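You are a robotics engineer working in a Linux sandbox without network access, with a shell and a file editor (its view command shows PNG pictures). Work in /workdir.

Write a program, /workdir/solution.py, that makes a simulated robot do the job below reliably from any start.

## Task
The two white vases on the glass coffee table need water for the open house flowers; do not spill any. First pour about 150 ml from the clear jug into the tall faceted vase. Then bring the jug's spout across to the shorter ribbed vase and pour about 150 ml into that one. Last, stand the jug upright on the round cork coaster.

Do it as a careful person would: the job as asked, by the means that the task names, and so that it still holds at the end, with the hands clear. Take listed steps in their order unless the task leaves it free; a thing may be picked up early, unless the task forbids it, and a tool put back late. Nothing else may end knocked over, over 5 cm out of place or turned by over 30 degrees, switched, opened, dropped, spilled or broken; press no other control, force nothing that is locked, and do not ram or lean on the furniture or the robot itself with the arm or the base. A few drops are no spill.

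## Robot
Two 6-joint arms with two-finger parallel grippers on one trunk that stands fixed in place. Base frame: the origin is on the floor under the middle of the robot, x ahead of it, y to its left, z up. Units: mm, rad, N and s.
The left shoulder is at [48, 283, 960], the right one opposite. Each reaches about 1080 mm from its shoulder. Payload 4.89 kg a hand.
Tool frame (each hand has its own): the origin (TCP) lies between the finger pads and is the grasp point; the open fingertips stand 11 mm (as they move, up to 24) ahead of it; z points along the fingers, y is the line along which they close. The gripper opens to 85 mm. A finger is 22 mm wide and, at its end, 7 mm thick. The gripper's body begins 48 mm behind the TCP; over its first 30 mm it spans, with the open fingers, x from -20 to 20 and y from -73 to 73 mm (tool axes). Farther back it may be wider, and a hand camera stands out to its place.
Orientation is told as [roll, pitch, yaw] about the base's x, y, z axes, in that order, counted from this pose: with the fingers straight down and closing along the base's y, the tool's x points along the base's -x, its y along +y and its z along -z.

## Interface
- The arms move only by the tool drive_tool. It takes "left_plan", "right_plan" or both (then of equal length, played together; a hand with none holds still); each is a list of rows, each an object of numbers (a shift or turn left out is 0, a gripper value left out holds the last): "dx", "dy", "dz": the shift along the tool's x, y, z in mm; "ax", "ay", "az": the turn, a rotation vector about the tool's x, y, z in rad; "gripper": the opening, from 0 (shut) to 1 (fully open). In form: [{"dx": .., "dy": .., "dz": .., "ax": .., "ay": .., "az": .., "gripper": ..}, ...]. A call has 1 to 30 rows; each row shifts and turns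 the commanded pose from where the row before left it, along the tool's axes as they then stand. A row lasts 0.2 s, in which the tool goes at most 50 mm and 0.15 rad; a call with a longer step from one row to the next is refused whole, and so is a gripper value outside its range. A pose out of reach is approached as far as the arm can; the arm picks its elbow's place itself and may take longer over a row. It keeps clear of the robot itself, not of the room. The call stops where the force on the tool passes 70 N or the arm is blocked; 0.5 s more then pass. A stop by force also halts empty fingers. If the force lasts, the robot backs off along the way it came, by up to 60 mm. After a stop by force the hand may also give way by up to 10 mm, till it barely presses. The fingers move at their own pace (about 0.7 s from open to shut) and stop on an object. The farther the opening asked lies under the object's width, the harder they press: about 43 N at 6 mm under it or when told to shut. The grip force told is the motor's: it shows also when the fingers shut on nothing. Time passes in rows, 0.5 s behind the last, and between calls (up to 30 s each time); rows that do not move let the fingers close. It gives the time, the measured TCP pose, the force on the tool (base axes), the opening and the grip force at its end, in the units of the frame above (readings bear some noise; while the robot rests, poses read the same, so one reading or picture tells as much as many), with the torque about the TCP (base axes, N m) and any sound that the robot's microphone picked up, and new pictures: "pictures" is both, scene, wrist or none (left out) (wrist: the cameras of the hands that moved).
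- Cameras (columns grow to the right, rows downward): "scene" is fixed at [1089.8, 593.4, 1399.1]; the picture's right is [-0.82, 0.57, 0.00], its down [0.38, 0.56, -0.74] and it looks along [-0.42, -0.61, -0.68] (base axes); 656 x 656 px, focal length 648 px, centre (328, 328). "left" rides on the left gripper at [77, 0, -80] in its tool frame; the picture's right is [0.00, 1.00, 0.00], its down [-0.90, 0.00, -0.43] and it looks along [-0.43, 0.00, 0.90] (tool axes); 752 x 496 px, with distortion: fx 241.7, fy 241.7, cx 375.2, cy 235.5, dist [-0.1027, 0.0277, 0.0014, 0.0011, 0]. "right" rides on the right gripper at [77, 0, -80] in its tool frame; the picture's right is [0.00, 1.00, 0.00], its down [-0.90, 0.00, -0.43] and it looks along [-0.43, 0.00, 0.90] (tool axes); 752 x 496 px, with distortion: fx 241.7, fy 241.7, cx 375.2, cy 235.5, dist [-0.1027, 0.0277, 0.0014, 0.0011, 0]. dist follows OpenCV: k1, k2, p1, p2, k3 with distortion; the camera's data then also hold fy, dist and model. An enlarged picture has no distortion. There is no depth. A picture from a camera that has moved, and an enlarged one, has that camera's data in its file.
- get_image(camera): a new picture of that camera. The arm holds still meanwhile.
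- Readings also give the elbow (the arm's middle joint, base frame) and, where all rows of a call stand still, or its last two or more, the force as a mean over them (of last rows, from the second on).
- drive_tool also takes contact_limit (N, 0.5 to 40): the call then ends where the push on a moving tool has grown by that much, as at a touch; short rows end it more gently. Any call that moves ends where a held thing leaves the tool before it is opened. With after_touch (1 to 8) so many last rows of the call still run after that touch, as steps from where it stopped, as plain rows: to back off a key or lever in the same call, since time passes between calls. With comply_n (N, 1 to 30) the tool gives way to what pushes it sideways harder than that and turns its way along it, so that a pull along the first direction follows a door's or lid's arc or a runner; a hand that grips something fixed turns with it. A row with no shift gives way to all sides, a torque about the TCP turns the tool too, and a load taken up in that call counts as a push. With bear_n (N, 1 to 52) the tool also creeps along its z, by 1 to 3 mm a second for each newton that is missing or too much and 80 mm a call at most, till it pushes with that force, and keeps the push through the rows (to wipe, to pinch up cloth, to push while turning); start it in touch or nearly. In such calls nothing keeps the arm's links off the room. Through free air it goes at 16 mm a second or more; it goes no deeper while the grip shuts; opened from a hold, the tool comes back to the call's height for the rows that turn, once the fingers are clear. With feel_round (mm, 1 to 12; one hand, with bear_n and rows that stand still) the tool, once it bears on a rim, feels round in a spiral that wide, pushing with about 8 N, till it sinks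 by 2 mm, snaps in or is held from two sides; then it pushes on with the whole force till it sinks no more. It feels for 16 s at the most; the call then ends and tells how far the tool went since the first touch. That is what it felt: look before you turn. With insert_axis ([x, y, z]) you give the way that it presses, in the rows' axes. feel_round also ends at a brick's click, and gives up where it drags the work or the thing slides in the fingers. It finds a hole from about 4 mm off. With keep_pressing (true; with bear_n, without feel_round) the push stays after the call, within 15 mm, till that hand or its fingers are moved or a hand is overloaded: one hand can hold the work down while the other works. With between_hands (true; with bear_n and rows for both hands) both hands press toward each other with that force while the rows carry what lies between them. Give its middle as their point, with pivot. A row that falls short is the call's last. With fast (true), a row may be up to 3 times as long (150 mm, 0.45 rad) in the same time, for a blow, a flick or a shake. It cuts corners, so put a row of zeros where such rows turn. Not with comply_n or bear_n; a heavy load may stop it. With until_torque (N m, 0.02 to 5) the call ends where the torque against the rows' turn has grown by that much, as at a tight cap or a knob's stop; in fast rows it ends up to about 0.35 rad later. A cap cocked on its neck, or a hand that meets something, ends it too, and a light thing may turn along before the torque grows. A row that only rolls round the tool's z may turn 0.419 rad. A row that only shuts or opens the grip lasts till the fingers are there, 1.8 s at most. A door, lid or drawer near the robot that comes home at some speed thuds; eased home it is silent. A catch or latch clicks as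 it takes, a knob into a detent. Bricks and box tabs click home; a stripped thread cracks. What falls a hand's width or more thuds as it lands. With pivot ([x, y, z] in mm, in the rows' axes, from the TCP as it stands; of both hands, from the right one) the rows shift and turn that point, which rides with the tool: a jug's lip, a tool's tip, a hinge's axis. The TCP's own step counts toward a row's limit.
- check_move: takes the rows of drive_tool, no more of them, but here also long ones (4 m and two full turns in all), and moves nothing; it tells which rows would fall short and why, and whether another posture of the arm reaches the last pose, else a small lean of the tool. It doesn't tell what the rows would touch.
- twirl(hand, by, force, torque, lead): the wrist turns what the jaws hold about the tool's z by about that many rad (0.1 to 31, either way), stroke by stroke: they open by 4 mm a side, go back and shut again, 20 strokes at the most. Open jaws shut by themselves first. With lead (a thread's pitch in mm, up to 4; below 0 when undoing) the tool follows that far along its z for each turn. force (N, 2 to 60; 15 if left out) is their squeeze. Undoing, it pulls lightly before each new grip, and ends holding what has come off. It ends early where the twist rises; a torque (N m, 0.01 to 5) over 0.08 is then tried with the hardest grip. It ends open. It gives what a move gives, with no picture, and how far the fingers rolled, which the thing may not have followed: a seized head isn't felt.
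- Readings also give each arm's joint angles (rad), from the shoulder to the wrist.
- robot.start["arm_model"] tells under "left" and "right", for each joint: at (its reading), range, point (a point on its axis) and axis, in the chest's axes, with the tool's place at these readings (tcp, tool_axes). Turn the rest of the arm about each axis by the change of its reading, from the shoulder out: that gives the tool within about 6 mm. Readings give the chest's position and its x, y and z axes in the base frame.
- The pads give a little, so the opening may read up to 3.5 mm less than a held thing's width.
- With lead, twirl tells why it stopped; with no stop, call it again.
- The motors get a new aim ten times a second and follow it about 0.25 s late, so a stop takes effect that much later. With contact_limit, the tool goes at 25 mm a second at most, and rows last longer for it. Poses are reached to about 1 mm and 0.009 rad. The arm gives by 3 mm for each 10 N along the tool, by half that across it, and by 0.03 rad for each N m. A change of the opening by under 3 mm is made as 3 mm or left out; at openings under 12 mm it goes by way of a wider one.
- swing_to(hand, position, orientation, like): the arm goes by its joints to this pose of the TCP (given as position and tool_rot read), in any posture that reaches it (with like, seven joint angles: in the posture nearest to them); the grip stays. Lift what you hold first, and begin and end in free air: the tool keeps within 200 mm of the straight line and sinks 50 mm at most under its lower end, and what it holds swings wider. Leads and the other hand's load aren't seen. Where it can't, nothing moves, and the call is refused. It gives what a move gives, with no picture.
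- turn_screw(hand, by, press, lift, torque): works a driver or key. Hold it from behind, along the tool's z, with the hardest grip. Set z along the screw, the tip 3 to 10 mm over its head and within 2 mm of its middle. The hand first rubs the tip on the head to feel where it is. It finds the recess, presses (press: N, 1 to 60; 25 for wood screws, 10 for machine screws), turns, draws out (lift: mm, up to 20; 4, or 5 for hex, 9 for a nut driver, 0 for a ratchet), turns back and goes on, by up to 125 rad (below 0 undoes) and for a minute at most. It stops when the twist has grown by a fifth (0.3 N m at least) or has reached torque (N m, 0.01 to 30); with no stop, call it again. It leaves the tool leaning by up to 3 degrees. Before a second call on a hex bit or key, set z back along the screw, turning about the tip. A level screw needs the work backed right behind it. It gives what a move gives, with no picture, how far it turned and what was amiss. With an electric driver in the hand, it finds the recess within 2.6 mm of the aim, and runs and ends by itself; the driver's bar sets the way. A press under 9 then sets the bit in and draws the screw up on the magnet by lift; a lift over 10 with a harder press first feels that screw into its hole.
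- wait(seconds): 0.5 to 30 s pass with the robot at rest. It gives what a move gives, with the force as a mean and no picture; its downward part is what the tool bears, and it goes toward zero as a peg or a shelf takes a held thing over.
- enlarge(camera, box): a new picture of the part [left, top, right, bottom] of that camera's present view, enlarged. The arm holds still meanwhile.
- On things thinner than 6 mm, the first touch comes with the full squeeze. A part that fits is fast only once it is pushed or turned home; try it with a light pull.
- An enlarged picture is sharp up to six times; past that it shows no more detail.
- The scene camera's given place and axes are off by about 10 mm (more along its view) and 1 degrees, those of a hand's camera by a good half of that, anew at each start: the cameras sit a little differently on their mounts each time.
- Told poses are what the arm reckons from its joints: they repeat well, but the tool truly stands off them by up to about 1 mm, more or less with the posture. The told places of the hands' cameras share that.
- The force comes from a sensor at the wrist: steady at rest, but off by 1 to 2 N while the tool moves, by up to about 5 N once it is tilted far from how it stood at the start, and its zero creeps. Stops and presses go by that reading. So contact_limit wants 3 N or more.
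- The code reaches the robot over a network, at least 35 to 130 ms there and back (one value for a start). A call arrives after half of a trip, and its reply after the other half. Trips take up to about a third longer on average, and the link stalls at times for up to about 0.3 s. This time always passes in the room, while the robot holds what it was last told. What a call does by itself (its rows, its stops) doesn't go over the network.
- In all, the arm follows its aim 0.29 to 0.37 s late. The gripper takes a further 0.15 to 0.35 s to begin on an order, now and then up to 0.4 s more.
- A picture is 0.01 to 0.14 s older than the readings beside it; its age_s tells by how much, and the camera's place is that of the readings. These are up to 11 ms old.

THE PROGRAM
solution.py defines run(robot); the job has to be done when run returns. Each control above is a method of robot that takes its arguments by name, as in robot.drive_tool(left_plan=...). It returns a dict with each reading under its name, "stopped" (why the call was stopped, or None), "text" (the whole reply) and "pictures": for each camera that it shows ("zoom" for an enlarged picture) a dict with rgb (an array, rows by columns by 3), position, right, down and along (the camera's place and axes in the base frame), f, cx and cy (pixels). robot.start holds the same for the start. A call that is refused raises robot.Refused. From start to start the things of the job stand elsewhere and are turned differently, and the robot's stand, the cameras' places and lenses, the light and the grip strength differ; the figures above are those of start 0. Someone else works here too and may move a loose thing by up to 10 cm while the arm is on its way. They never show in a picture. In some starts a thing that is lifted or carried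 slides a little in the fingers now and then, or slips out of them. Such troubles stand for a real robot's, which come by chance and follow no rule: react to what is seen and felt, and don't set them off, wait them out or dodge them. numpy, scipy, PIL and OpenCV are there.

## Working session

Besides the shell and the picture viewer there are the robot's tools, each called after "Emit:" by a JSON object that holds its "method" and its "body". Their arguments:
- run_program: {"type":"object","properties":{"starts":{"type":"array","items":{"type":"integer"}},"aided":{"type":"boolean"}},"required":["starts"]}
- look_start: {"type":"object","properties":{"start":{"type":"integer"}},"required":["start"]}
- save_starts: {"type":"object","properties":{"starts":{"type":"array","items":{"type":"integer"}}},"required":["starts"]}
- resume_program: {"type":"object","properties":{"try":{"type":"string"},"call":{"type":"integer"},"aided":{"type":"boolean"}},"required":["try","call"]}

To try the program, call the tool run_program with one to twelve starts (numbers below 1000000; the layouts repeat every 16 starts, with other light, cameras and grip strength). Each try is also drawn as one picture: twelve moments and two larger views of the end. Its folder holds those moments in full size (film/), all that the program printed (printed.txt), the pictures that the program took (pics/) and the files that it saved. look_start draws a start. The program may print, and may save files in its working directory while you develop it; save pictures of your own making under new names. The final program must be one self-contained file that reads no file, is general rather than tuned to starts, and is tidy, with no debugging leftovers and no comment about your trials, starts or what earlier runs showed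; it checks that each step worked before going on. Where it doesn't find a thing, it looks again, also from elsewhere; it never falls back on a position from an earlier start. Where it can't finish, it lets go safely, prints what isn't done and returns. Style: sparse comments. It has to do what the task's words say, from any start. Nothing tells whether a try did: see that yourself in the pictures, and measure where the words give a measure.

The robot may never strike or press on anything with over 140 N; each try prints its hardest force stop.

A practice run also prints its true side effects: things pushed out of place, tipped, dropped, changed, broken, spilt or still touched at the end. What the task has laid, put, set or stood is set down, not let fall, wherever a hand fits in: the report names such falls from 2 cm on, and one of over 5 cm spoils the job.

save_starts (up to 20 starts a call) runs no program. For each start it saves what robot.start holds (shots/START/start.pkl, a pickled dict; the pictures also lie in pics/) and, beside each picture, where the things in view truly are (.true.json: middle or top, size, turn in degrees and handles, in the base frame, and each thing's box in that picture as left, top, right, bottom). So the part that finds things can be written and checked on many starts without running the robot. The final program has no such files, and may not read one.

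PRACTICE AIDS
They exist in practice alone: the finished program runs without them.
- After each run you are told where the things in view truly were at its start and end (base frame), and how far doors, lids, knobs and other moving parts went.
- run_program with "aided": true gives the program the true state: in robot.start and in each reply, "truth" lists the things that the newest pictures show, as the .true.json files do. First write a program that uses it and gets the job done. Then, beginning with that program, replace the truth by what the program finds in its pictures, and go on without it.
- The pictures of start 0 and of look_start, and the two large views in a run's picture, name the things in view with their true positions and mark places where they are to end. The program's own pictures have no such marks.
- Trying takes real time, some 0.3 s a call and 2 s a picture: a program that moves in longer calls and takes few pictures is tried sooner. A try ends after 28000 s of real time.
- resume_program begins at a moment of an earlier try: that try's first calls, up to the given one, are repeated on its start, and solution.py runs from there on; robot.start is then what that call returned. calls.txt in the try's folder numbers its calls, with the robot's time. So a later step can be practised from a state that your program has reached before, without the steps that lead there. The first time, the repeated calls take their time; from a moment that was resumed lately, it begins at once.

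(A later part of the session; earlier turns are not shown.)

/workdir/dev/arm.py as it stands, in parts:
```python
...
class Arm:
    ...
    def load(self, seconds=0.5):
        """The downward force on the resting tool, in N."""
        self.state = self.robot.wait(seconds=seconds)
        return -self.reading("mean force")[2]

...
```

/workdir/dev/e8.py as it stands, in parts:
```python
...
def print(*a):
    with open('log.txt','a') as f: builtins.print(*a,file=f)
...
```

```bash
cd /workdir && cat dev/arm.py && cat dev/e8.py
```

```text
class Trouble(Exception):
    """A step of the job could not be done."""


FINGERS_DOWN = np.diag([-1.0, 1.0, -1.0])
CAMERA_AT = np.array([77.0, 0.0, -80.0])
CLEAR_VIEW = np.radians(11.5)  # from the tool's z to the middle of what the fingers leave free


def axes(z, x):
    z = unit(z)
    x = unit(x - z * np.dot(z, x))
    return np.c_[x, np.cross(z, x), z]


def camera_pose(eye, target, top):
    """The tool pose that puts its camera at eye, looking at target, with top up in the picture."""
    rotation = axes(np.subtract(target, eye), np.array(top, float)) @ turn([0, CLEAR_VIEW, 0])
    return eye - rotation @ CAMERA_AT, rotation


def between(a, b):
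    """The straight way between two poses, as a function of the share gone."""
    rotvec = Rotation.from_matrix(a[1].T @ b[1]).as_rotvec()
    return lambda s: (a[0] + s * (b[0] - a[0]), a[1] @ turn(s * rotvec))


def step_between(a, b):
    return a[1].T @ (b[0] - a[0]), Rotation.from_matrix(a[1].T @ b[1]).as_rotvec()


def as_row(shift, rotvec):
    return dict(zip(("dx", "dy", "dz", "ax", "ay", "az"), map(float, [*shift, *rotvec])))


class Arm:
    JOINTS = [0, 1, 3, 4, 5, 6]

    def __init__(self, robot, side):
        self.robot, self.side, self.state = robot, side, robot.start
        self.mount = np.zeros(6)
        model, chest = robot.start["arm_model"][side], np.array(robot.start["chest position"])
        self.zero = np.array(model["at"])[self.JOINTS]
        self.joint_axes = unit(np.array(model["axis"])[self.JOINTS])
        self.joint_points = np.array(model["point"])[self.JOINTS] + chest
        self.low, self.high = np.array(model["range"])[self.JOINTS].T
        self.tcp = np.array(model["tcp"]) + chest
        self.tool = Rotation.from_matrix(np.array(model["tool_axes"]).T).as_matrix()

    def reading(self, name):
        return np.array(self.state[f"{self.side}_{name}"], float)

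    @property
    def pose(self):
        return self.reading("position"), Rotation.from_euler("xyz", self.reading("tool_rot")).as_matrix() @ FINGERS_DOWN

    @property
    def joints(self):
        return self.reading("joint angles")[self.JOINTS]

    def forward(self, joints):
        turns = turn(self.joint_axes * (joints - self.zero)[:, None])
        rotation, shift, points, directions = np.eye(3), np.zeros(3), [], []
        for point, axis, own in zip(self.joint_points, self.joint_axes, turns):
            points.append(rotation @ point + shift)
            directions.append(rotation @ axis)
            shift, rotation = shift + rotation @ (point - own @ point), rotation @ own
        return rotation @ self.tcp + shift, rotation @ self.tool, np.array(points), np.array(directions)

    def solve(self, pose, joints):
        """Joint angles near the given ones that reach the pose with some reserve, or None."""
        for _ in range(40):
            position, rotation, points, directions = self.forward(joints)
            error = np.r_[(pose[0] - position) / 300, Rotation.from_matrix(pose[1] @ rotation.T).as_rotvec()]
            if np.abs(error).max() < 1e-3:
                return joints if joints[2] > 0.25 and abs(np.sin(joints[4])) > 0.2 else None
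            jacobian = np.c_[np.cross(directions, position - points) / 300, directions].T
            change = jacobian.T @ np.linalg.solve(jacobian @ jacobian.T + 1e-4 * np.eye(6), error)
            joints = np.clip(joints + change * min(1, 0.4 / np.abs(change).max()), self.low + 0.05, self.high - 0.05)
        return None

    def reaches(self, poses, joints=None):
        joints = self.joints if joints is None else joints
        for pose in poses:
            joints = self.solve(pose, joints)
            if joints is None:
                return False
        return True

    def drive(self, rows, **options):
        self.state = self.robot.drive_tool(**{f"{self.side}_plan": rows}, **options)
        return self.state["stopped"]

    def follow(self, way, step=35.0, angle=0.12, contact_limit=None):
        """Goes along a way, easing in and out. Returns False where a touch ended it."""
        poses = [way(s) for s in np.linspace(0, 1, 21)]
        sizes = [np.linalg.norm(step_between(a, b), axis=1) / [step, angle] for a, b in zip(poses, poses[1:])]
        count = int(np.ceil(1.6 * 20 * np.max(sizes))) + 1
        legs = int(np.ceil(count / 29))
        eased = (1 - np.cos(np.linspace(0, np.pi, int(np.ceil(count / legs)) + 1)[1:])) / 2
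        options = {"contact_limit": contact_limit} if contact_limit else {}
        for leg in range(legs):
            poses = [self.pose] + [way((leg + s) / legs) for s in eased]
            stopped = self.drive([as_row(*step_between(a, b)) for a, b in zip(poses, poses[1:])], **options)
            if stopped and contact_limit:
                return False
            shift, rotvec = step_between(self.pose, poses[-1])
            if stopped or np.linalg.norm(shift) > 15 or np.linalg.norm(rotvec) > 0.1:
                raise Trouble(f"the {self.side} arm did not get to its pose ({stopped or 'out of reach'})")
        return True

    def move(self, pose, **options):
        return self.follow(between(self.pose, pose), **options)

    def shift(self, by, **options):
        position, rotation = self.pose
        return self.move((position + by, rotation), **options)

    def swing(self, pose, joints):
        angles = Rotation.from_matrix(pose[1] @ FINGERS_DOWN).as_euler("xyz")
        self.state = self.robot.swing_to(hand=self.side, position=pose[0].tolist(), orientation=angles.tolist(),
                                         like=np.insert(joints, 2, 0).tolist())
        if self.state["stopped"]:
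            raise Trouble(f"the {self.side} arm was stopped ({self.state['stopped']})")

    def grip(self, opening):
        self.drive([{"gripper": opening / 85}])
        return float(self.reading("opening"))

    def load(self, seconds=0.5):
        """The downward force on the resting tool, in N."""
        self.state = self.robot.wait(seconds=seconds)
        return -self.reading("mean force")[2]

    def picture(self):
        return View(self.robot.get_image(camera=self.side)["pictures"][self.side], self.mount)

    def enlarged(self, wide, middle, size):
        """An enlargement of what wide shows of a box round middle, or None where it is out of view."""
        corners = wide.project(middle + np.array(list(product((-1, 1), repeat=3))) * size)
        limit = [wide.width, wide.height]
        low, high = np.clip(corners.min(0), 0, limit), np.clip(corners.max(0), 0, limit)
        if not wide.shows(middle) or np.min(high - low) < 12:
            return None
        reply = self.robot.enlarge(camera=self.side, box=[int(v) for v in (*low, *high)])
        return View(reply["pictures"]["zoom"], self.mount)

import pickle,builtins
np.set_printoptions(precision=2,suppress=True,linewidth=170)
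def print(*a):
    with open('log.txt','a') as f: builtins.print(*a,file=f)
def run(robot):
    L,W=Arm(robot,'left'),Arm(robot,'right'); pics=[]
    def jug():
        j=[t for t in robot.get_image(camera='scene')['truth'] if t['name']=='water jug'][0]
        RJ=about_z(np.radians(j['yaw'])+np.pi); return np.array(j['centre'])+RJ@[24.5,0,-105],RJ
    RG=axes([0,-1,0],np.array([-1.,0,0])); O,RJ=jug()
    up=(O+RJ@[-71,82,380],RJ@RG); q=L.solve(up,np.array([.3,.7,2,1.3,-1.9,-1.5])); L.swing(up,q); L.grip(25)
    eye=O+[40,-300,650]; W.move(camera_pose(eye,O+[0,0,330],[0,-1,0])); wide=W.picture()
    def inhand(G,tag):
        p,R=L.pose; Rj=R@RG.T; c=p+Rj@(np.array([0,0,209])-G); v=W.enlarged(wide,c-[0,0,80],[70,70,120])
        c0=candidates([v],Outline('',c[2]-TABLE_Z,48.8,'line'),c,(90,90),1,1.5)[0]
        P,Q,s,ql=fit(v,JUG,c0,Rj,[8,8,8,.05,.05,.05],(6,4,2,1.2)); pics.append((tag,v.picture,P,Q))
        return Rj.T@(P-c),np.degrees(Rotation.from_matrix(Rj.T@Q).as_rotvec()),round(ql,2)
    for G in [(-71,-8,128),(-71,-4,128),(-71,-13,128),(-75,-8,128),(-68,-8,126),(-71,-18,128)]:
        G=np.array(G,float); O,RJ=jug(); R=RJ@RG; p=O+RJ@G; pre=p-70*R[:,2]
        L.move((pre,R)); ok=L.move((p,R),step=10,contact_limit=5); f0=L.load(); F0=L.reading('mean force')
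        o=L.grip(85); L.load(); print(G,ok,'open',o,L.reading('mean force')-F0)
        L.move((p+[0,0,30],R),step=4); L.move((p+[0,0,200],R),step=20); print('   ',round(L.load()-f0,2),L.reading('opening'),*inhand(G,'up'))
        for k in range(2):
            L.move((p+[0,0,200],turn(RJ[:,1]*1.0)@R),angle=.07); L.load(2); o=L.reading('opening'); L.move((p+[0,0,200],R),angle=.07); L.load(2)
            print('   ',o,L.reading('opening'),*inhand(G,'back'))
        L.move((p+[0,0,15],R),step=20); L.move((p,R),step=3); L.grip(25); L.move((pre,R),step=20)
    pickle.dump(pics,open('pics.pkl','wb'))
```

```bash
cd /workdir && cat dev/mont.py dev/t_ba.py dev/t_search.py dev/e7.py && cat runs/010_start24/log.txt && python3 - <<'E'
import pickle,cv2,numpy as np
for s in (24,26):
    P=pickle.load(open(f'runs/010_start{s}/pics.pkl','rb'))
    print(len(P),P[0][1]['rgb'].shape,P[0][1].keys())
    cv2.imwrite(f'/tmp/h{s}.png',P[0][1]['rgb'][...,::-1])
E
python3 dev/mont.py /tmp/m.png 2 700 /tmp/h24.png /tmp/h26.png
```

```text
import sys
from PIL import Image
out,cols,w=sys.argv[1],int(sys.argv[2]),int(sys.argv[3]); fs=sys.argv[4:]
ims=[Image.open(f).convert('RGB') for f in fs]
h=max(int(i.height*w/i.width) for i in ims)
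M=Image.new('RGB',(w*cols,h*((len(ims)+cols-1)//cols)))
for k,i in enumerate(ims): M.paste(i.resize((w,int(i.height*w/i.width)),Image.LANCZOS),((k%cols)*w,(k//cols)*h))
M.save(out)
from t_search import *
def ba(S,mounts,free_r=False,fz=1.):
    things=list(S); hands=list(mounts)
    P0={o:np.median([s[0] for s in S[o]],0) for o in things}
    for o in things: P0[o][2]=o.z
    Rj=S[JUG][-1][1]; h0=np.arctan2(Rj[1,0],Rj[0,0])
    sp=np.array([4,4,4,.007,.007,.007])
    def unpack(x):
        m={h:x[6*i:6*i+6]*sp for i,h in enumerate(hands)}; t=x[12:].reshape(-1,5)
        return m,{o:(P0[o]+t[i,:3],about_z(h0+t[i,3]*.02 if o.spout else 0)*(1+free_r*t[i,4]*.01)) for i,o in enumerate(things)}
    def res(x):
        m,T=unpack(x); t=x[12:].reshape(-1,5)
        return np.concatenate([x[:12],t[:,2]/fz,t[:,3:].ravel()*.01]+[s[2].misses(*T[o],m[s[4]])*.25 for o in things for s in S[o]])
    x=least_squares(res,np.zeros(12+5*len(things))).x
    r=least_squares(lambda x:res(x)*np.r_[np.ones(24)*.1,np.ones(len(res(x))-24)],x,loss='soft_l1',f_scale=.15) if False else None
    return unpack(x),np.median(abs(res(x)[24:]))*4
out=[];rs=[]
for f in sorted(glob.glob('runs/00[89]_*/D.pkl')):
    D=pickle.load(open(f,'rb')); M,yaw=marks(D['truth']); mounts={'left':np.zeros(6),'right':np.zeros(6)}; S={}
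    for (o,m),k in zip(M.items(),('jug','tall','rib','coaster')):
        for V in D['views']:
            if k not in V: continue
            r=locate(View(V[k],mounts[V['hand']]),o,m,40)
            if r and r[3]>.8:
                s=r[2]; s.used[np.flatnonzero(s.used)[abs(s.misses(r[0],r[1]))>.5]]=False
                S.setdefault(o,[]).append((*r,V['hand']))
    (m,T),e=ba(S,mounts,len(sys.argv)>1,float(sys.argv[1]) if len(sys.argv)>1 else 1)
    err=np.concatenate([T[o][0]-M[o] for o in M]); out.append(err); rs.append([np.linalg.norm(T[o][1][0])*o.radius for o in M])
    dy=np.degrees((np.arctan2(T[JUG][1][1,0],T[JUG][1][0,0])-yaw+np.pi)%(2*np.pi)-np.pi)
    print(f[9:16],err.round(1),'yaw %.1f res %.2f'%(dy,e),(m['left']*[1,1,1,57,57,57]).round(1))
print(np.mean(out,0),np.std(out,0),np.mean(rs,0),np.std(rs,0),sep='\n')
import sys,glob,pickle,time; sys.path.insert(0,'/workdir/dev')
from vis import *
np.set_printoptions(precision=2,suppress=True,linewidth=170)
def marks(T):
    j=T['water jug']; yaw=np.radians(j['yaw'])+np.pi
    return {JUG:np.array(j['centre'])+about_z(yaw)@[24.5,0,104],TALL:np.r_[T['tall faceted vase']['centre'][:2],741],RIBBED:np.r_[T['ribbed vase']['centre'][:2],657],COASTER:np.array(T['coaster']['top'])},yaw
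if __name__=='__main__':
  for f in sorted(glob.glob('runs/00[89]_*/D.pkl')):
    D=pickle.load(open(f,'rb')); M,yaw=marks(D['truth']); vs=[View(V['wide'],np.zeros(6)) for V in D['views'][:2]]; s=f[5:16]
    for o,m in M.items():
        s+=' | '+o.name[:4]
        for use in (vs,vs[:1],vs[1:]):
            c=candidates(use,o,(820,100),(420,600),6); d=[np.linalg.norm(p-m) for p in c]; k=int(np.argmin(d))
            s+=f' {k if d[k]<25 else "X"}:{d[k]:2.0f}'
    print(s)
def view(eye,target,up):
    p,R=look_pose(eye,target,np.array(up,float)); R=R@Ry(-np.radians(14))
    return np.array(eye,float)-R@CAM,R
def run(robot):
    h=H(robot); T=truth(robot.start); j=T['water jug']; D={'truth':T,'views':[]}
    O=np.array(j['centre'])+Rz(np.radians(j['yaw'])+np.pi)@[24.5,0,103]
    marks={'jug':O,'tall':np.r_[T['tall faceted vase']['centre'][:2],741],'rib':np.r_[T['ribbed vase']['centre'][:2],657],'coaster':np.array(T['coaster']['top'])}
    def shots(hand,name):
        pic=robot.get_image(camera=hand)['pictures'][hand]; V={'name':name,'hand':hand,'wide':pic,'pose':h.pose(hand),'r':{k:v for k,v in h.r.items() if k!='pictures'}}
        for k,m in marks.items():
            b=boxof(pic,cube(m,(150,150,0)),0)
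            if b[2]-b[0]>10 and b[3]-b[1]>10:
                r=robot.enlarge(camera=hand,box=[int(x) for x in b]); V[k]=r['pictures']['zoom']; V[k+'_truth']=r.get('truth')
        D['views'].append(V)
    h.go('right',*view([690,-130,1190],[800,130,620],[-1,-.3,0]))
    h.go('left',*view([700,260,1150],[810,160,620],[-1,0,0]))
    shots('right','R1'); shots('left','L1')
    h.go('left',*view([O[0]-20,O[1]+50,1020],[O[0],O[1]-40,668],[0,1,0])); shots('left','L2')
    h.go('left',*view([O[0]-20,O[1],1100],[O[0]+40,O[1],668],[-1,0,0]))
    h.go('left',*view([O[0]-20,O[1]-60,1020],[O[0],O[1]-60,668],[0,-1,0])); shots('left','L3')
    pickle.dump(D,open('D.pkl','wb'))
[-71.  -8. 128.] True open 77.2 [-0.01  2.61 -5.39]
    13.43 77.2 [-8.2   0.84  5.99] [-1.27  0.28 -0.7 ] 0.94
    77.2 77.2 [-8.12  0.84  5.68] [-1.3   0.21 -0.77] 0.93
    77.5 77.5 [-7.93  1.04  5.6 ] [-1.31  0.27 -0.5 ] 0.92
[-71.  -4. 128.] True open 83.5 [ 0.31  2.32 -4.88]
    14.16 85.1 [-6.64  8.42  2.15] [-2.31  1.14  4.56] 0.92
    84.8 84.8 [-6.23  8.74  1.73] [-2.37  1.19  4.71] 0.91
    84.5 84.5 [-6.43  8.92  1.89] [-2.46  1.12  4.84] 0.92
[-71. -13. 128.] True open 72.3 [ 0.69  3.05 -4.52]
    13.85 72.9 [-8.79 -1.56  5.73] [-0.62 -0.02 -1.09] 0.93
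    73.3 73.3 [-8.59 -2.05  5.56] [-0.72 -0.07 -0.66] 0.95
    73.3 73.3 [-8.44 -2.29  5.35] [-0.77 -0.16 -0.91] 0.93
[-75.  -8. 128.] True open 73.3 [ 0.69  2.61 -5.36]
    14.0 73.3 [-12.12   1.35   5.55] [-1.01  0.32 -2.29] 0.91
    73.3 73.3 [-12.31   0.99   5.  ] [-0.97  0.25 -2.38] 0.94
    73.3 73.3 [-12.51   0.95   5.17] [-0.93  0.27 -2.67] 0.94
[-68.  -8. 126.] True open 75.2 [-0.48 -3.11 -0.07]
    14.08 77.2 [-5.22  0.23  3.41] [-1.08  0.35 -1.2 ] 0.91
    77.2 77.5 [-5.22  0.21  3.38] [-0.91  0.34 -1.31] 0.92
    77.5 77.5 [-4.98  0.15  3.25] [-1.01  0.37 -1.25] 0.93
[-71. -18. 128.] True open 74.2 [-0.94  1.02 -3.48]
    14.82 76.9 [-8.13 -8.24  5.69] [-1.37  0.15 -1.09] 0.93
    76.9 76.9 [-8.4  -8.71  5.76] [-1.32  0.18 -1.43] 0.93
    77.2 77.2 [-8.33 -8.71  5.64] [-1.42  0.28 -1.7 ] 0.95
18 (497, 752, 3) dict_keys(['position', 'right', 'down', 'along', 'f', 'cx', 'cy', 'age_s', 'rgb'])
18 (497, 752, 3) dict_keys(['position', 'right', 'down', 'along', 'f', 'cx', 'cy', 'age_s', 'rgb'])
```

View /tmp/m.png

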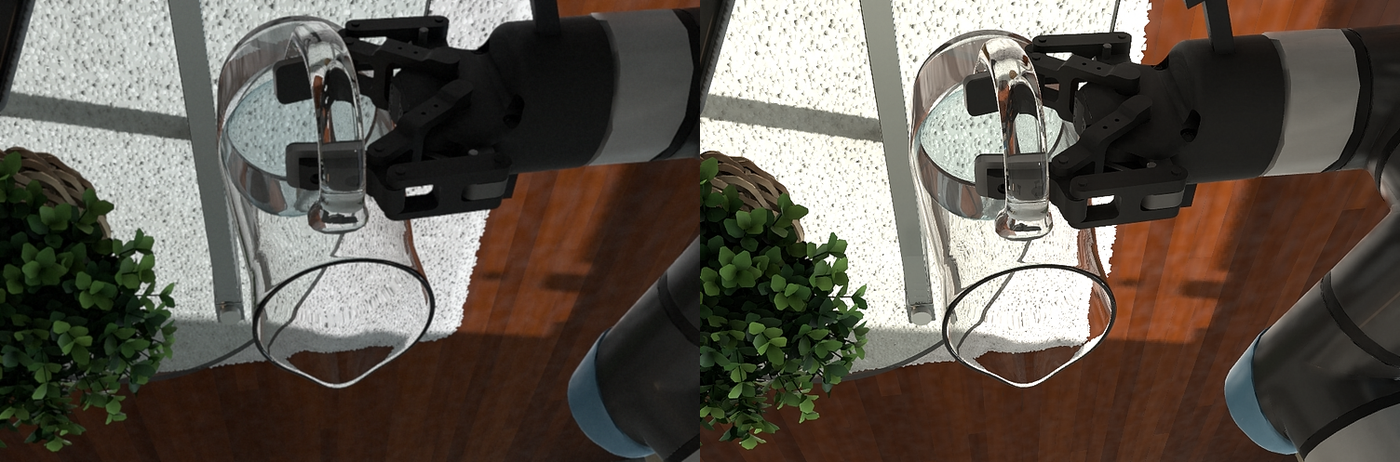

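View /workdir/start0/pics/000_scene.png

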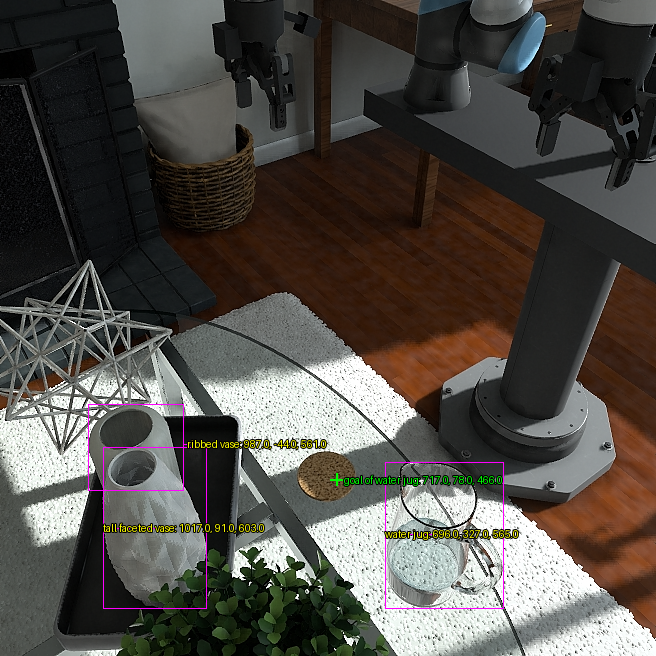

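```bash
cd /workdir && ls shots/0 shots/0/pics && python3 - <<'E'
import pickle,numpy as np,cv2
np.set_printoptions(precision=2,suppress=True)
for s in range(16):
    S=pickle.load(open(f'shots/{s}/start.pkl','rb')); p=S['pictures']['scene']
    print(s,np.array(p['position']),np.array(p['along']),p['f'],p['rgb'].shape,'dist' in p, np.array(S['left_position']),np.array(S['right_position']),S['chest position'])
    cv2.imwrite(f'/tmp/s{s:02d}.png',p['rgb'][...,::-1])
E
python3 dev/mont.py /tmp/m.png 4 400 /tmp/s[01][0-9].png
```

```text
shots/0:
pics
start.pkl

shots/0/pics:
000_left.json
000_left.png
000_left.true.json
000_right.json
000_right.png
000_right.true.json
000_scene.json
000_scene.png
000_scene.true.json
0 [1089.8  593.4 1399.1] [-0.42 -0.61 -0.68] 647.6 (656, 656, 3) False [ 504.1  244.9 1061.8] [ 666.5 -158.7 1013.3] [0.0, 0.1, 959.9]
1 [1106.6  553.  1428.3] [-0.43 -0.53 -0.73] 684.8 (656, 656, 3) False [ 638.3  344.1 1061.2] [ 640.  -105.7  989.2] [-0.1, 0.2, 960.1]
2 [ 813.  1080.  1683.5] [-0.03 -0.68 -0.73] 891.0 (656, 656, 3) False [ 519.9  479.2 1027. ] [ 544.9 -132.  1057.1] [0.0, -0.0, 959.8]
3 [1077.6 -255.7 1376.5] [-0.54  0.48 -0.69] 637.3 (656, 656, 3) False [ 552.4  491.2 1004.3] [ 644.4 -167.3 1004.7] [-0.1, 0.0, 959.9]
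4 [1128.7 -668.  1236.1] [-0.45  0.71 -0.55] 582.5 (656, 656, 3) False [ 527.8  188.3 1080.7] [ 591.3 -210.7 1052.8] [-0.2, 0.1, 959.9]
5 [ 899.3  645.8 1439.4] [-0.21 -0.68 -0.7 ] 852.8 (656, 656, 3) False [658.  425.2 974.3] [ 548.1 -116.3 1003. ] [-0.1, -0.1, 959.9]
6 [1108.1 -466.8 1233.5] [-0.55  0.65 -0.53] 712.6 (656, 656, 3) False [ 577.9  346.6 1007.6] [ 625.1 -221.9  983.3] [0.1, 0.1, 959.9]
7 [ 840.7  681.8 1426.4] [-0.06 -0.69 -0.72] 645.3 (656, 656, 3) False [ 573.5  306.8 1004.9] [ 570.  -237.3 1016.5] [0.0, -0.1, 960.0]
8 [ 704.4  772.2 1312.7] [ 0.06 -0.8  -0.6 ] 657.7 (656, 656, 3) False [523.9 354.9 985.8] [ 525.4 -195.8 1041.3] [0.1, 0.1, 960.1]
9 [ 851.3  663.3 1488. ] [-0.06 -0.65 -0.75] 695.5 (656, 656, 3) False [ 630.5  415.8 1006.9] [ 548.9 -112.8 1063.2] [-0.1, 0.0, 959.9]
10 [ 790.5  639.1 1410.6] [-0.21 -0.7  -0.68] 688.2 (656, 656, 3) False [504.9 388.2 999.4] [ 581.2 -172.5 1035.8] [-0.0, 0.1, 960.2]
11 [ 893.3  740.3 1444.3] [-0.21 -0.66 -0.72] 558.4 (656, 656, 3) False [ 500.5  439.3 1014.6] [637.9 -88.9 981.6] [0.0, 0.1, 960.2]
12 [ 981.4  620.9 1399.8] [-0.32 -0.68 -0.66] 613.2 (656, 656, 3) False [ 545.7  298.1 1056.1] [ 590.  -156.1 1070.4] [-0.1, -0.1, 960.2]
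13 [ 980.7  796.7 1344.5] [-0.28 -0.73 -0.63] 612.8 (656, 656, 3) False [490.6 361.6 975.4] [ 576.3 -191.2  997.7] [0.0, 0.1, 960.1]
14 [ 858.9 -511.3 1322.2] [-0.12  0.76 -0.64] 633.2 (656, 656, 3) False [ 612.   389.1 1026.3] [ 668.  -150.2  991.2] [0.1, -0.1, 960.0]
15 [1019.7  556.1 1442.8] [-0.48 -0.48 -0.73] 651.8 (656, 656, 3) False [ 549.   378.5 1056.1] [ 541.5 -146.1 1056.3] [-0.1, -0.0, 960.0]
```

View /tmp/m.png

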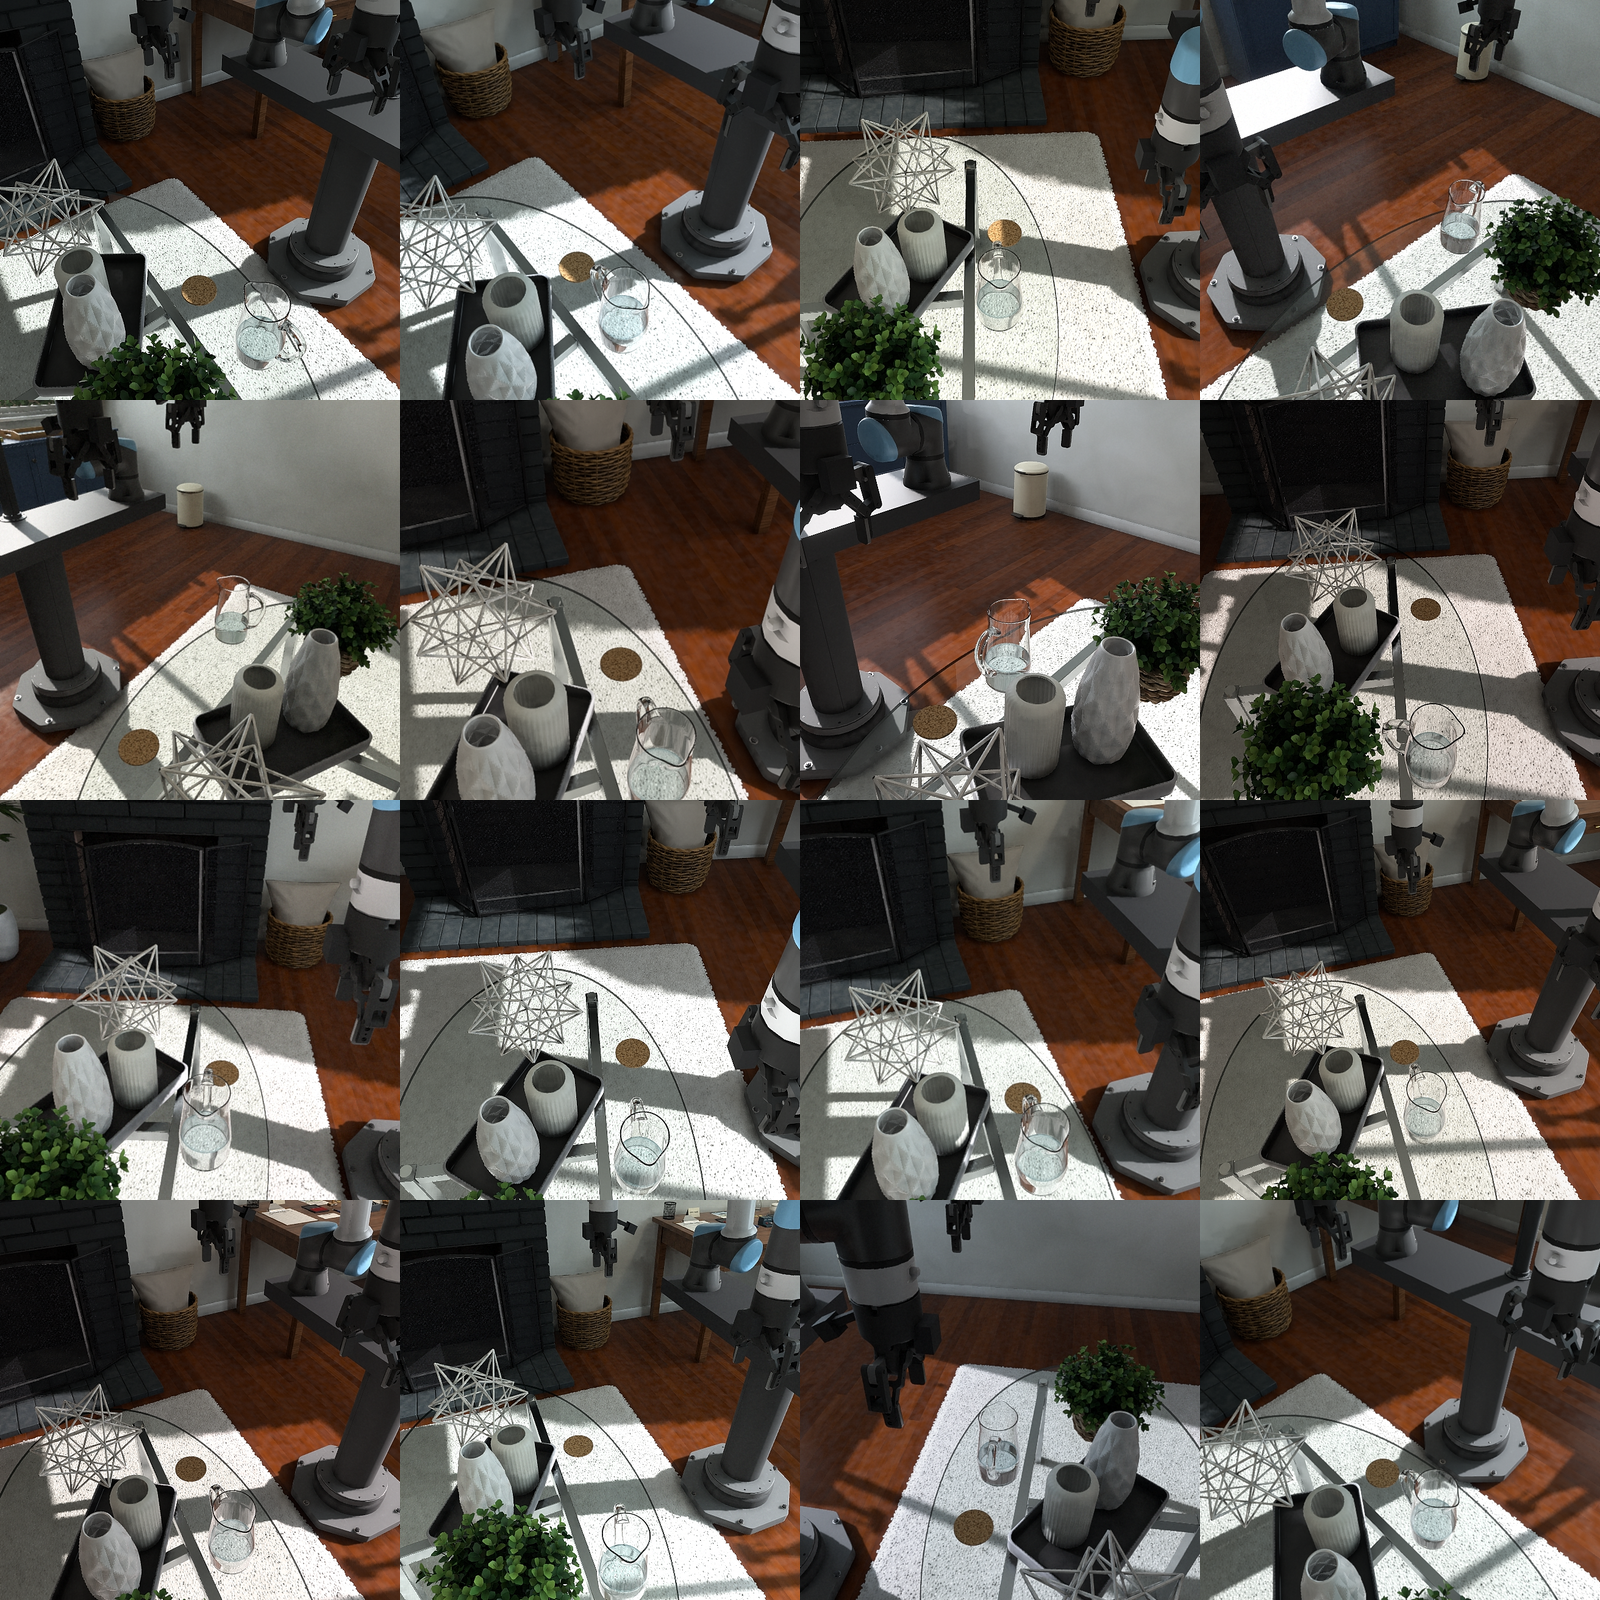

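```bash
cd /workdir && cat dev/e4.py dev/e5.py dev/e6.py; ls runs/00[567]*; head -c 5000 runs/005_start8/log.txt; echo; head -c 3000 runs/007_start8/log.txt
```

```text
def run(robot):
    h=H(robot); T=truth(robot.start); j=T['water jug']
    yaw=np.radians(j['yaw'])+np.pi; RJ=Rz(yaw); O=np.array(j['centre'])+RJ@[24.5,0,-105]
    hand='left'; RG=frame([0,-1,0],[1,0,0]); G=np.array([-71,-8,128.]); LIP=np.array([62,0,208.])
    R=RJ@RG; p=O+RJ@G; k=Kin(robot.start,hand)
    pre=p-R[:,2]*90; up=pre+[0,0,220]
    qs=k.all(pre,R); q=max(qs,key=lambda q:k.fk(q)[2][3,2]); q=k.ik(up,R,q)
    h.r=robot.swing_to(hand=hand,position=up.tolist(),orientation=rpy(R),like=q7(q)); h.grip(hand,.3)
    L=[]
    def rep(n,sec=2,tr=False):
        r=h.r=robot.wait(seconds=sec)
        t=tr and truth(robot.get_image(camera='scene')).get('water jug')
        print(n,r['time_s'],*[r[hand+'_'+a] for a in('mean force','wrist_torque','opening')],r['right_mean force'],t and (t['centre'],t['yaw'],t['tilt']) or '',[l for l in r['text'].split('\n') if 'sound' in l or 'hear' in l] or '')
        L.append((n,{k:v for k,v in r.items() if k!='pictures'},t))
    h.go(hand,pre,R); h.go(hand,p,R,step=15); rep('at',5)
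    h.grip(hand,1); rep('shut')
    h.go(hand,p+[0,0,80],R,step=8); h.go(hand,p+[0,0,160],R,step=20)
    for i in range(8): rep('lifted',5,i==0)
    h.snap(hand,'in0')
    V=np.array(T['tall faceted vase']['centre']); V[2]=741
    hd=np.radians(45); d=Rz(hd)[:,0]
    def at(th,back=8,hi=15):
        Q=Rz(hd)@Ry(np.radians(th)); lip=V-d*back+[0,0,hi]
        return lip+Q@(G-LIP),Q@RG
    h.go(hand,*at(0,120,150),step=20,turn=.06)
    pe,Re=look_pose(V+[-130,-300,150],V+[-40,-40,20],np.array([0,0,1.]))
    kr=Kin(robot.start,'right'); qr=kr.all(pe,Re); print(qr)
    h.r=robot.swing_to(hand='right',position=pe.tolist(),orientation=rpy(Re))
    h.go(hand,*at(30,60,110),step=20,turn=.05); h.go(hand,*at(55,10,45),step=15,turn=.04)
    for i in range(3): rep('55',5,i==0)
    for th in list(range(60,72,3))+list(range(71,82)):
        h.go(hand,*at(th,8,max(15,15+(68-th)*2)),step=5,turn=.01); s=[l for l in h.r['text'].split('\n') if 'sound' in l or 'hear' in l]
        if s: print(s)
        pic=h.snap('right',f'p{th}',boxof(robot.get_image(camera='right')['pictures']['right'] if th==60 else pic0,cube(V+[-30,-30,20],(150,150,150))))
        if th==60: pic0=robot.get_image(camera='right')['pictures']['right']
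        rep(f'th{th}',4,True)
    h.snap(hand,'in81')
    for i in range(3): rep('81',5)
    h.go(hand,*at(55,10,45),step=15,turn=.04)
    for i in range(3): rep('55',5)
    h.go(hand,*at(30,60,110),step=20,turn=.05); h.go(hand,*at(0,120,150),step=20,turn=.06)
    h.go(hand,p+[0,0,160],R,step=20,turn=.06)
    for i in range(3): rep('lifted',5,i==0)
    h.snap(hand,'in1')
    h.go(hand,p,R,step=5); rep('down')
    h.grip(hand,.3); h.go(hand,pre,R); rep('off',5,True); h.snap(hand,'pre1'); print(h.r['text'])
    pickle.dump(L,open('L.pkl','wb'))
def run(robot):
    h=H(robot); hand='left'; p,R=h.pose(hand); out=[]
    def rep(n,sec=1):
        r=h.r=robot.wait(seconds=sec); P,Q=h.pose(hand)
        print(n,r['time_s'],np.array(r['left_mean force']),np.array(r['left_wrist_torque']),r['left_opening'],P-p,np.degrees(Rot.from_matrix(R.T@Q).as_rotvec()))
    rep('s')
    def d(rows): h.r=robot.drive_tool(left_plan=rows)
    for i in range(8): d([{'az':.05}]*3+[{'az':-.05}]*3); rep('roll')
    for i in range(8): d([{'dy':-5}]*3+[{'dy':5}]*3); rep('updown')
    for i in range(4): d([{'dy':5}]*3+[{'dy':-5}]*3); rep('downup')
    for i in range(6): d([{'dy':-1}]+[{'dy':1}]); rep('tiny')
    for i in range(3): d([{}]*5); rep('still')
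    for i in range(12): d([{'az':.002}]); rep('creep')
def run(robot):
    h=H(robot); hand='left'; L=[]
    RG=frame([0,-1,0],[1,0,0]); G=np.array([-71,-8,128.]); LIP=np.array([62,0,208.]); V=np.array([1002,187,741.])
    hd=np.radians(45); d=Rz(hd)[:,0]
    def at(th,back=8,hi=15):
        Q=Rz(hd)@Ry(np.radians(th)); lip=V-d*back+[0,0,hi]
        return lip+Q@(G-LIP),Q@RG
    def log(n):
        r=h.r; P,R=h.pose(hand); th=np.degrees(np.arctan2(-R[2,0],abs(R[2,1])))
        L.append((n,{k:v for k,v in r.items() if k!='pictures'}))
        print(n,r['time_s'],round(th,2),r['left_force'][2],r.get('left_mean force'),r['left_wrist_torque'],r['left_opening'])
    def poll(n):
        for i in range(n): h.r=robot.wait(seconds=.5); log('  w')
    def go(th,**k): h.go(hand,*at(th,8,max(18,18+(66-th)*2)),step=10,turn=.05); log(f'go{th}')
    go(63); poll(4); go(66); poll(4); go(68); poll(6); go(70); poll(14); go(72); poll(14); go(75); poll(14); go(70); poll(4); go(75); poll(6); go(77); poll(10); go(70); poll(3)
    pickle.dump(L,open('L.pkl','wb'))
runs/005_start8:
L.pkl
calls.txt
film
film.png
in0.pkl
in1.pkl
in81.pkl
log.txt
p60.pkl
p63.pkl
p66.pkl
p69.pkl
p71.pkl
p72.pkl
p73.pkl
p74.pkl
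p75.pkl
p76.pkl
p77.pkl
p78.pkl
p79.pkl
p80.pkl
p81.pkl
pics
pre1.pkl
printed.txt
solution.py

runs/006_start8:
calls.txt
film
film.png
log.txt
pics
printed.txt
solution.py

runs/007_start8:
L.pkl
calls.txt
film
film.png
log.txt
printed.txt
solution.py
at 15.9 [1.77, -3.14, -0.8] [0.18, -0.01, 0.5] 25.2 [0.13, 0.0, 0.18]  
shut 24.4 [3.03, -0.15, -4.74] [0.76, 0.19, 0.24] 77.0 [0.11, 0.0, 0.22]  
off left [723. 160. 668.] 1.746424919657298 0.03618972266541612 time_s: 27.3
left_position: [722.6, 160.3, 666.5]
left_tool_rot: [1.574, -0.036, -1.569]
left_force: [2.4, -2.8, -14.9]
left_wrist_torque: [-0.68, -0.08, 0.41]
left_opening: 77.0
left_gripper_force: 0.0
left_joint angles: [0.279, 1.115, 0.0, 1.784, 1.332, -1.852, 1.607]
left_elbow: [425.0, 308.1, 11
lifted 34.6 [1.09, -2.85, -15.17] [-0.7, -0.16, 0.41] 77.0 [0.11, 0.01, 0.22] ([714.0, 202.0, 726.0], -91.0, 2) 
lifted 40.2 [1.1, -2.85, -15.17] [-0.69, -0.11, 0.41] 77.0 [0.11, 0.01, 0.23]  
lifted 45.8 [1.13, -2.86, -15.16] [-0.69, -0.12, 0.41] 77.0 [0.1, -0.01, 0.23]  
lifted 51.3 [1.12, -2.87, -15.16] [-0.69, -0.14, 0.42] 77.0 [0.11, 0.01, 0.21]  
lifted 56.9 [1.14, -2.89, -15.19] [-0.69, -0.17, 0.43] 77.8 [0.14, 0.02, 0.2]  
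lifted 62.4 [1.16, -2.9, -15.21] [-0.69, -0.18, 0.42] 77.8 [0.16, 0.05, 0.22]  
lifted 68.0 [1.16, -2.91, -15.22] [-0.69, -0.16, 0.42] 77.8 [0.16, 0.08, 0.21]  
lifted 73.5 [1.14, -2.94, -15.2] [-0.69, -0.16, 0.42] 77.8 [0.17, 0.09, 0.23]  
off left [829.   2. 811.] 5.12381140624478 0.022038548413935675 time_s: 77.2
left_position: [828.1, 1.1, 806.1]
left_tool_rot: [1.553, -0.013, -2.356]
left_force: [1.1, -2.6, -15.3]
left_wrist_torque: [-0.59, 0.51, 0.19]
left_opening: 77.8
left_gripper_force: 0.1
left_joint angles: [0.185, 1.002, 0.0, 1.358, 0.77, -0.97, 1.574]
left_elbow: [411.2, 347.1, 1189.0]
[array([ 0.03,  1.28,  0.73,  0.45, -0.36,  0.01])]
55 92.2 [0.73, -2.73, -14.87] [0.12, -0.16, 0.21] 77.8 [4.24, 1.29, 1.29] ([899.0, 87.0, 801.0], -136.0, 56) 
55 97.8 [0.74, -2.76, -14.87] [0.11, -0.14, 0.22] 77.8 [4.23, 1.27, 1.3]  
55 103.3 [0.72, -2.74, -14.89] [0.08, -0.17, 0.2] 78.1 [4.22, 1.29, 1.3]  
th60 110.9 [0.52, -2.6, -14.72] [0.18, -0.18, 0.25] 78.1 [4.21, 1.3, 1.3] ([901.0, 89.0, 798.0], -136.0, 61) 
th63 117.5 [0.86, -2.43, -15.0] [0.2, -0.25, 0.21] 78.1 [4.22, 1.29, 1.32] ([903.0, 90.0, 799.0], -136.0, 64) 
th66 124.2 [1.32, -2.23, -15.03] [0.22, -0.26, 0.13] 78.1 [4.22, 1.3, 1.28] ([904.0, 91.0, 799.0], -136.0, 67) 
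th69 130.8 [0.51, -2.82, -14.4] [0.25, -0.26, 0.26] 78.1 [4.22, 1.28, 1.29] ([905.0, 93.0, 803.0], -136.0, 70) 
th71 137.0 [0.75, -2.92, -13.38] [0.34, -0.25, 0.23] 78.1 [4.2, 1.27, 1.27] ([907.0, 94.0, 807.0], -136.0, 72) 
th72 143.1 [0.69, -2.8, -12.41] [0.37, -0.19, 0.24] 78.1 [4.23, 1.28, 1.28] ([907.0, 94.0, 809.0], -137.0, 74) 
th73 149.0 [0.67, -2.91, -12.8] [0.29, -0.31, 0.24] 78.1 [4.25, 1.28, 1.29] ([908.0, 96.0, 811.0], -135.0, 74) 
th74 154.8 [0.53, -2.9, -12.36] [0.32, -0.27, 0.26] 78.5 [4.27, 1.25, 1.28] ([908.0, 96.0, 813.0], -136.0, 75) 
th75 160.7 [1.01, -3.03, -12.52] [0.31, -0.29, 0.27] 78.5 [4.28, 1.25, 1.33] ([910.0, 97.0, 815.0], -136.0, 76) 
th76 166.8 [0.62, -2.89, -11.94] [0.31, -0.29, 0.26] 78.5 [4.25, 1.24, 1.34] ([909.0, 98.0, 818.0], -136.0, 78) 
th77 172.8 [0.4, -2.86, -11.84] [0.3, -0.32, 0.27] 78.5 [4.23, 1.25, 1.35] ([911.0, 98.0, 819.0], -138.0, 78) 
th78 178.7 [0.44, -2.84, -11.33] [0.36, -0.25, 0.25] 78.5 [4.24, 1.23, 1.37] ([912.0, 99.0, 822.0], -136.0, 79) 
th79 185.0 [0.72, -2.49, -11.04] [0.34, -0.26, 0.19] 78.5 [4.23, 1.23, 1.38] ([912.0, 99.0, 824.0], -135.0, 81) 
th80 190.8 [0.76, -2.42, -10.58] [0.37, -0.23, 0.17] 78.5 [4.26, 1.26, 1.38] ([913.0, 101.0, 825.0], -137.0, 81) 
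th81 196.9 [0.74, -2.77, -10.55] [0.35, -0.27, 0.24] 78.8 [4.28, 1.29, 1.38] ([914.0, 101.0, 829.0], -137.0, 83) 
81 202.6 [0.74, -2.78, -10.41] [0.33, -0.29, 0.22] 78.8 [4.27, 1.32, 1.38]  
81 208.1 [0.74, -2.76, -10.32] [0.35, -0.27, 0.23] 78.8 [4.25, 1.32, 1.41]  
81 213.7 [0.76, -2.73, -10.25] [0.35, -0.26, 0.24] 78.8 [4.21, 1.31, 1.39]  
55 222.4 [0.78, -2.48, -9.99] [0.15, -0.02, 0.18] 78.8 [4.2, 1.34, 1.4]  
55 228.0 [0.74, -2.51, -9.95] [0.14, -0.03, 0.2] 78.8 [4.21, 1.34, 1.41]  
55 233.5 [0.78, -2.5, -9.93] [0.15, -0.02, 0.17] 79.2 [4.23, 1.35, 1.39]  
lifted 247.9 [1.62, -3.08, -10.68] [-0.41, -0.04, 0.47] 79.2 [4.24, 1.35, 1.42] ([715.0, 206.0, 727.0], -91.0, 2) 
lifted 253.6 [1.64, -3.1, -10.68] [-0.42, -0.06, 0.46] 79.6 [4.24, 1.38, 1.38]  
lifted 259.1 [1.67, -3.12, -10.69] [-0.41, -0.03, 0.45] 79.6 [4.23, 1.39, 1.39]  
off left [723. 160. 588.] 3.2078029864690802 0.007043773452670168 time_s: 267.3
left_position: [722.9, 162.7, 588.2]
left_tool_rot: [1.574, 0.005, -1.567]
left_force: [2.5, -5.0, -5.5]
left_wrist_torque: [-0.12, 0.1, 0.51]
left_opening: 79.6
left_gripper_force: 0.0
left_joint angles: [0.276, 1.299, 0.0, 1.674, 1.405, -1.85, 1.564]
left_elbow: [451.9, 301.9, 1074.1
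down 269.8 [2.56, -5.13, -4.88] [-0.05, 0.08, 0.46] 79.6 [4.22, 1.38, 1.36]  
off 278.9 [1.83, -2.52, 0.03] [0.19, 0.12, 0.38] 25.2 [4.24, 1.4, 1.37] ([716.0, 208.0, 565.0], -89.0, 0) 
time_s: 278.9
left_position: [633.0, 159.6, 587.8]
left_tool_rot: [1.569, 0.002, -1.569]
left_force: [1.9, -2.5, 0.0]
left_mean force: [1.83, -2.52, 0.03]
left_wrist_
go63 104.7 62.91 -14.6 None [0.25, -0.2, 0.24] 78.1
  w 105.8 62.91 -14.5 [0.62, -2.87, -14.55] [0.26, -0.19, 0.23] 78.1
  w 106.8 62.91 -14.6 [0.59, -2.85, -14.56] [0.25, -0.19, 0.22] 78.1
  w 107.9 62.91 -14.8 [0.61, -2.86, -14.6] [0.23, -0.21, 0.26] 78.1
  w 109.0 62.91 -14.4 [0.59, -2.85, -14.58] [0.27, -0.18, 0.26] 78.1
go66 110.1 65.72 -15.0 None [0.22, -0.28, 0.24] 78.1
  w 111.2 65.72 -15.2 [0.69, -2.88, -15.18] [0.2, -0.29, 0.23] 78.1
  w 112.2 65.72 -15.0 [0.66, -2.89, -15.18] [0.22, -0.28, 0.2] 78.1
  w 113.3 65.72 -15.3 [0.66, -2.86, -15.14] [0.19, -0.31, 0.28] 78.1
  w 114.3 65.72 -15.2 [0.62, -2.89, -15.16] [0.2, -0.3, 0.24] 78.1
go68 115.3 68.01 -14.7 None [0.26, -0.23, 0.17] 78.1
  w 116.3 68.01 -14.7 [1.07, -2.82, -14.71] [0.27, -0.25, 0.21] 78.1
  w 117.4 68.01 -14.6 [1.06, -2.81, -14.62] [0.27, -0.25, 0.2] 78.1
  w 118.5 68.01 -14.6 [1.05, -2.78, -14.54] [0.25, -0.26, 0.19] 78.1
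  w 119.5 68.01 -14.6 [1.04, -2.78, -14.45] [0.25, -0.26, 0.2] 78.1
  w 120.6 68.01 -14.4 [1.03, -2.79, -14.37] [0.27, -0.24, 0.17] 78.1
  w 121.6 68.01 -14.4 [0.98, -2.78, -14.31] [0.26, -0.24, 0.19] 78.1
go70 122.6 70.02 -14.8 None [0.23, -0.34, 0.21] 78.1
  w 123.6 70.02 -14.6 [0.49, -2.35, -14.48] [0.24, -0.34, 0.21] 78.1
  w 124.7 70.02 -14.4 [0.46, -2.34, -14.36] [0.24, -0.34, 0.18] 78.1
  w 125.9 70.02 -14.2 [0.48, -2.36, -14.23] [0.25, -0.33, 0.2] 78.1
  w 127.0 70.02 -14.3 [0.47, -2.34, -14.16] [0.23, -0.34, 0.2] 78.1
  w 128.0 70.02 -14.1 [0.46, -2.32, -14.11] [0.25, -0.33, 0.21] 78.1
  w 129.1 70.02 -14.0 [0.44, -2.35, -14.03] [0.26, -0.31, 0.2] 78.1
  w 130.1 70.02 -14.1 [0.44, -2.37, -14.01] [0.24, -0.33, 0.2] 78.1
  w 131.2 70.02 -13.9 [0.42, -2.37, -13.96] [0.26, -0.31, 0.21] 78.1
  w 132.2 70.02 -14.1 [0.45, -2.38, -13.94] [0.23, -0.34, 0.2] 78.1
  w 133.3 70.02 -14.1 [0.43, -2.39, -13.91] [0.23, -0.33, 0.2] 78.1
  w 134.3 70.02 -14.0 [0.43, -2.38, -13.9] [0.25, -0.33, 0.22] 78.1
  w 135.4 70.02 -13.9 [0.41, -2.35, -13.91] [0.26, -0.31, 0.21] 78.1
  w 136.4 70.02 -13.8 [0.45, -2.35, -13.91] [0.26, -0.31, 0.18] 78.1
  w 137.5 70.02 -14.0 [0.45, -2.34, -13.87] [0.24, -0.33, 0.18] 78.1
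go72 138.4 71.91 -12.7 None [0.37, -0.2, 0.24] 78.1
  w 139.5 71.91 -13.0 [0.42, -2.92, -12.87] [0.33, -0.25, 0.27] 78.1
  w 140.6 71.91 -12.9 [0.37, -2.86, -12.8] [0.32, -0.24, 0.25] 78.1
  w 141.6 71.91 -12.8 [0.36, -2.9, -12.71] [0.33, -0.24, 0.27] 78.1
  w 142.7 71.91 -12.6 [0.34, -2.9, -12.69] [0.35, -0.23, 0.3] 78.1
  w 143.7 71.91 -12.5 [0.36, -2.93, -12.63] [0.34, -0.23, 0.28] 78.1
  w 144.8 71.91 -12.4 [0.34, -2.92, -12.58] [0.36, -0.21, 0.26] 78.1
  w 145.8 71.91 -12.4 [0.34, -2.9, -12.59] [0.35, -0.21, 0.28] 78.1
  w 146.9 71.91 -12.5 [0.34, -2.89, -12.55] [0.33, -0.22, 0.26] 78.1
  w 147.9 71.91 -12.7 [0.37, -2.89, -12.52] [0.32, -0.25, 0.3] 78.1
  w 149.0 71.91 -12.3 [0.38, -2.89, -12.53] [0.35, -0.22, 0.26] 78.1
  w 150.1 71.91 -12.6 [0.38, -2.9, -12.51] [0.32, -0.24, 0.27] 78.5
  w 151.1 71.91 -12.6 [0.38, -2.9, -12.5] [0.32, -0.24, 0.26] 78.5
```

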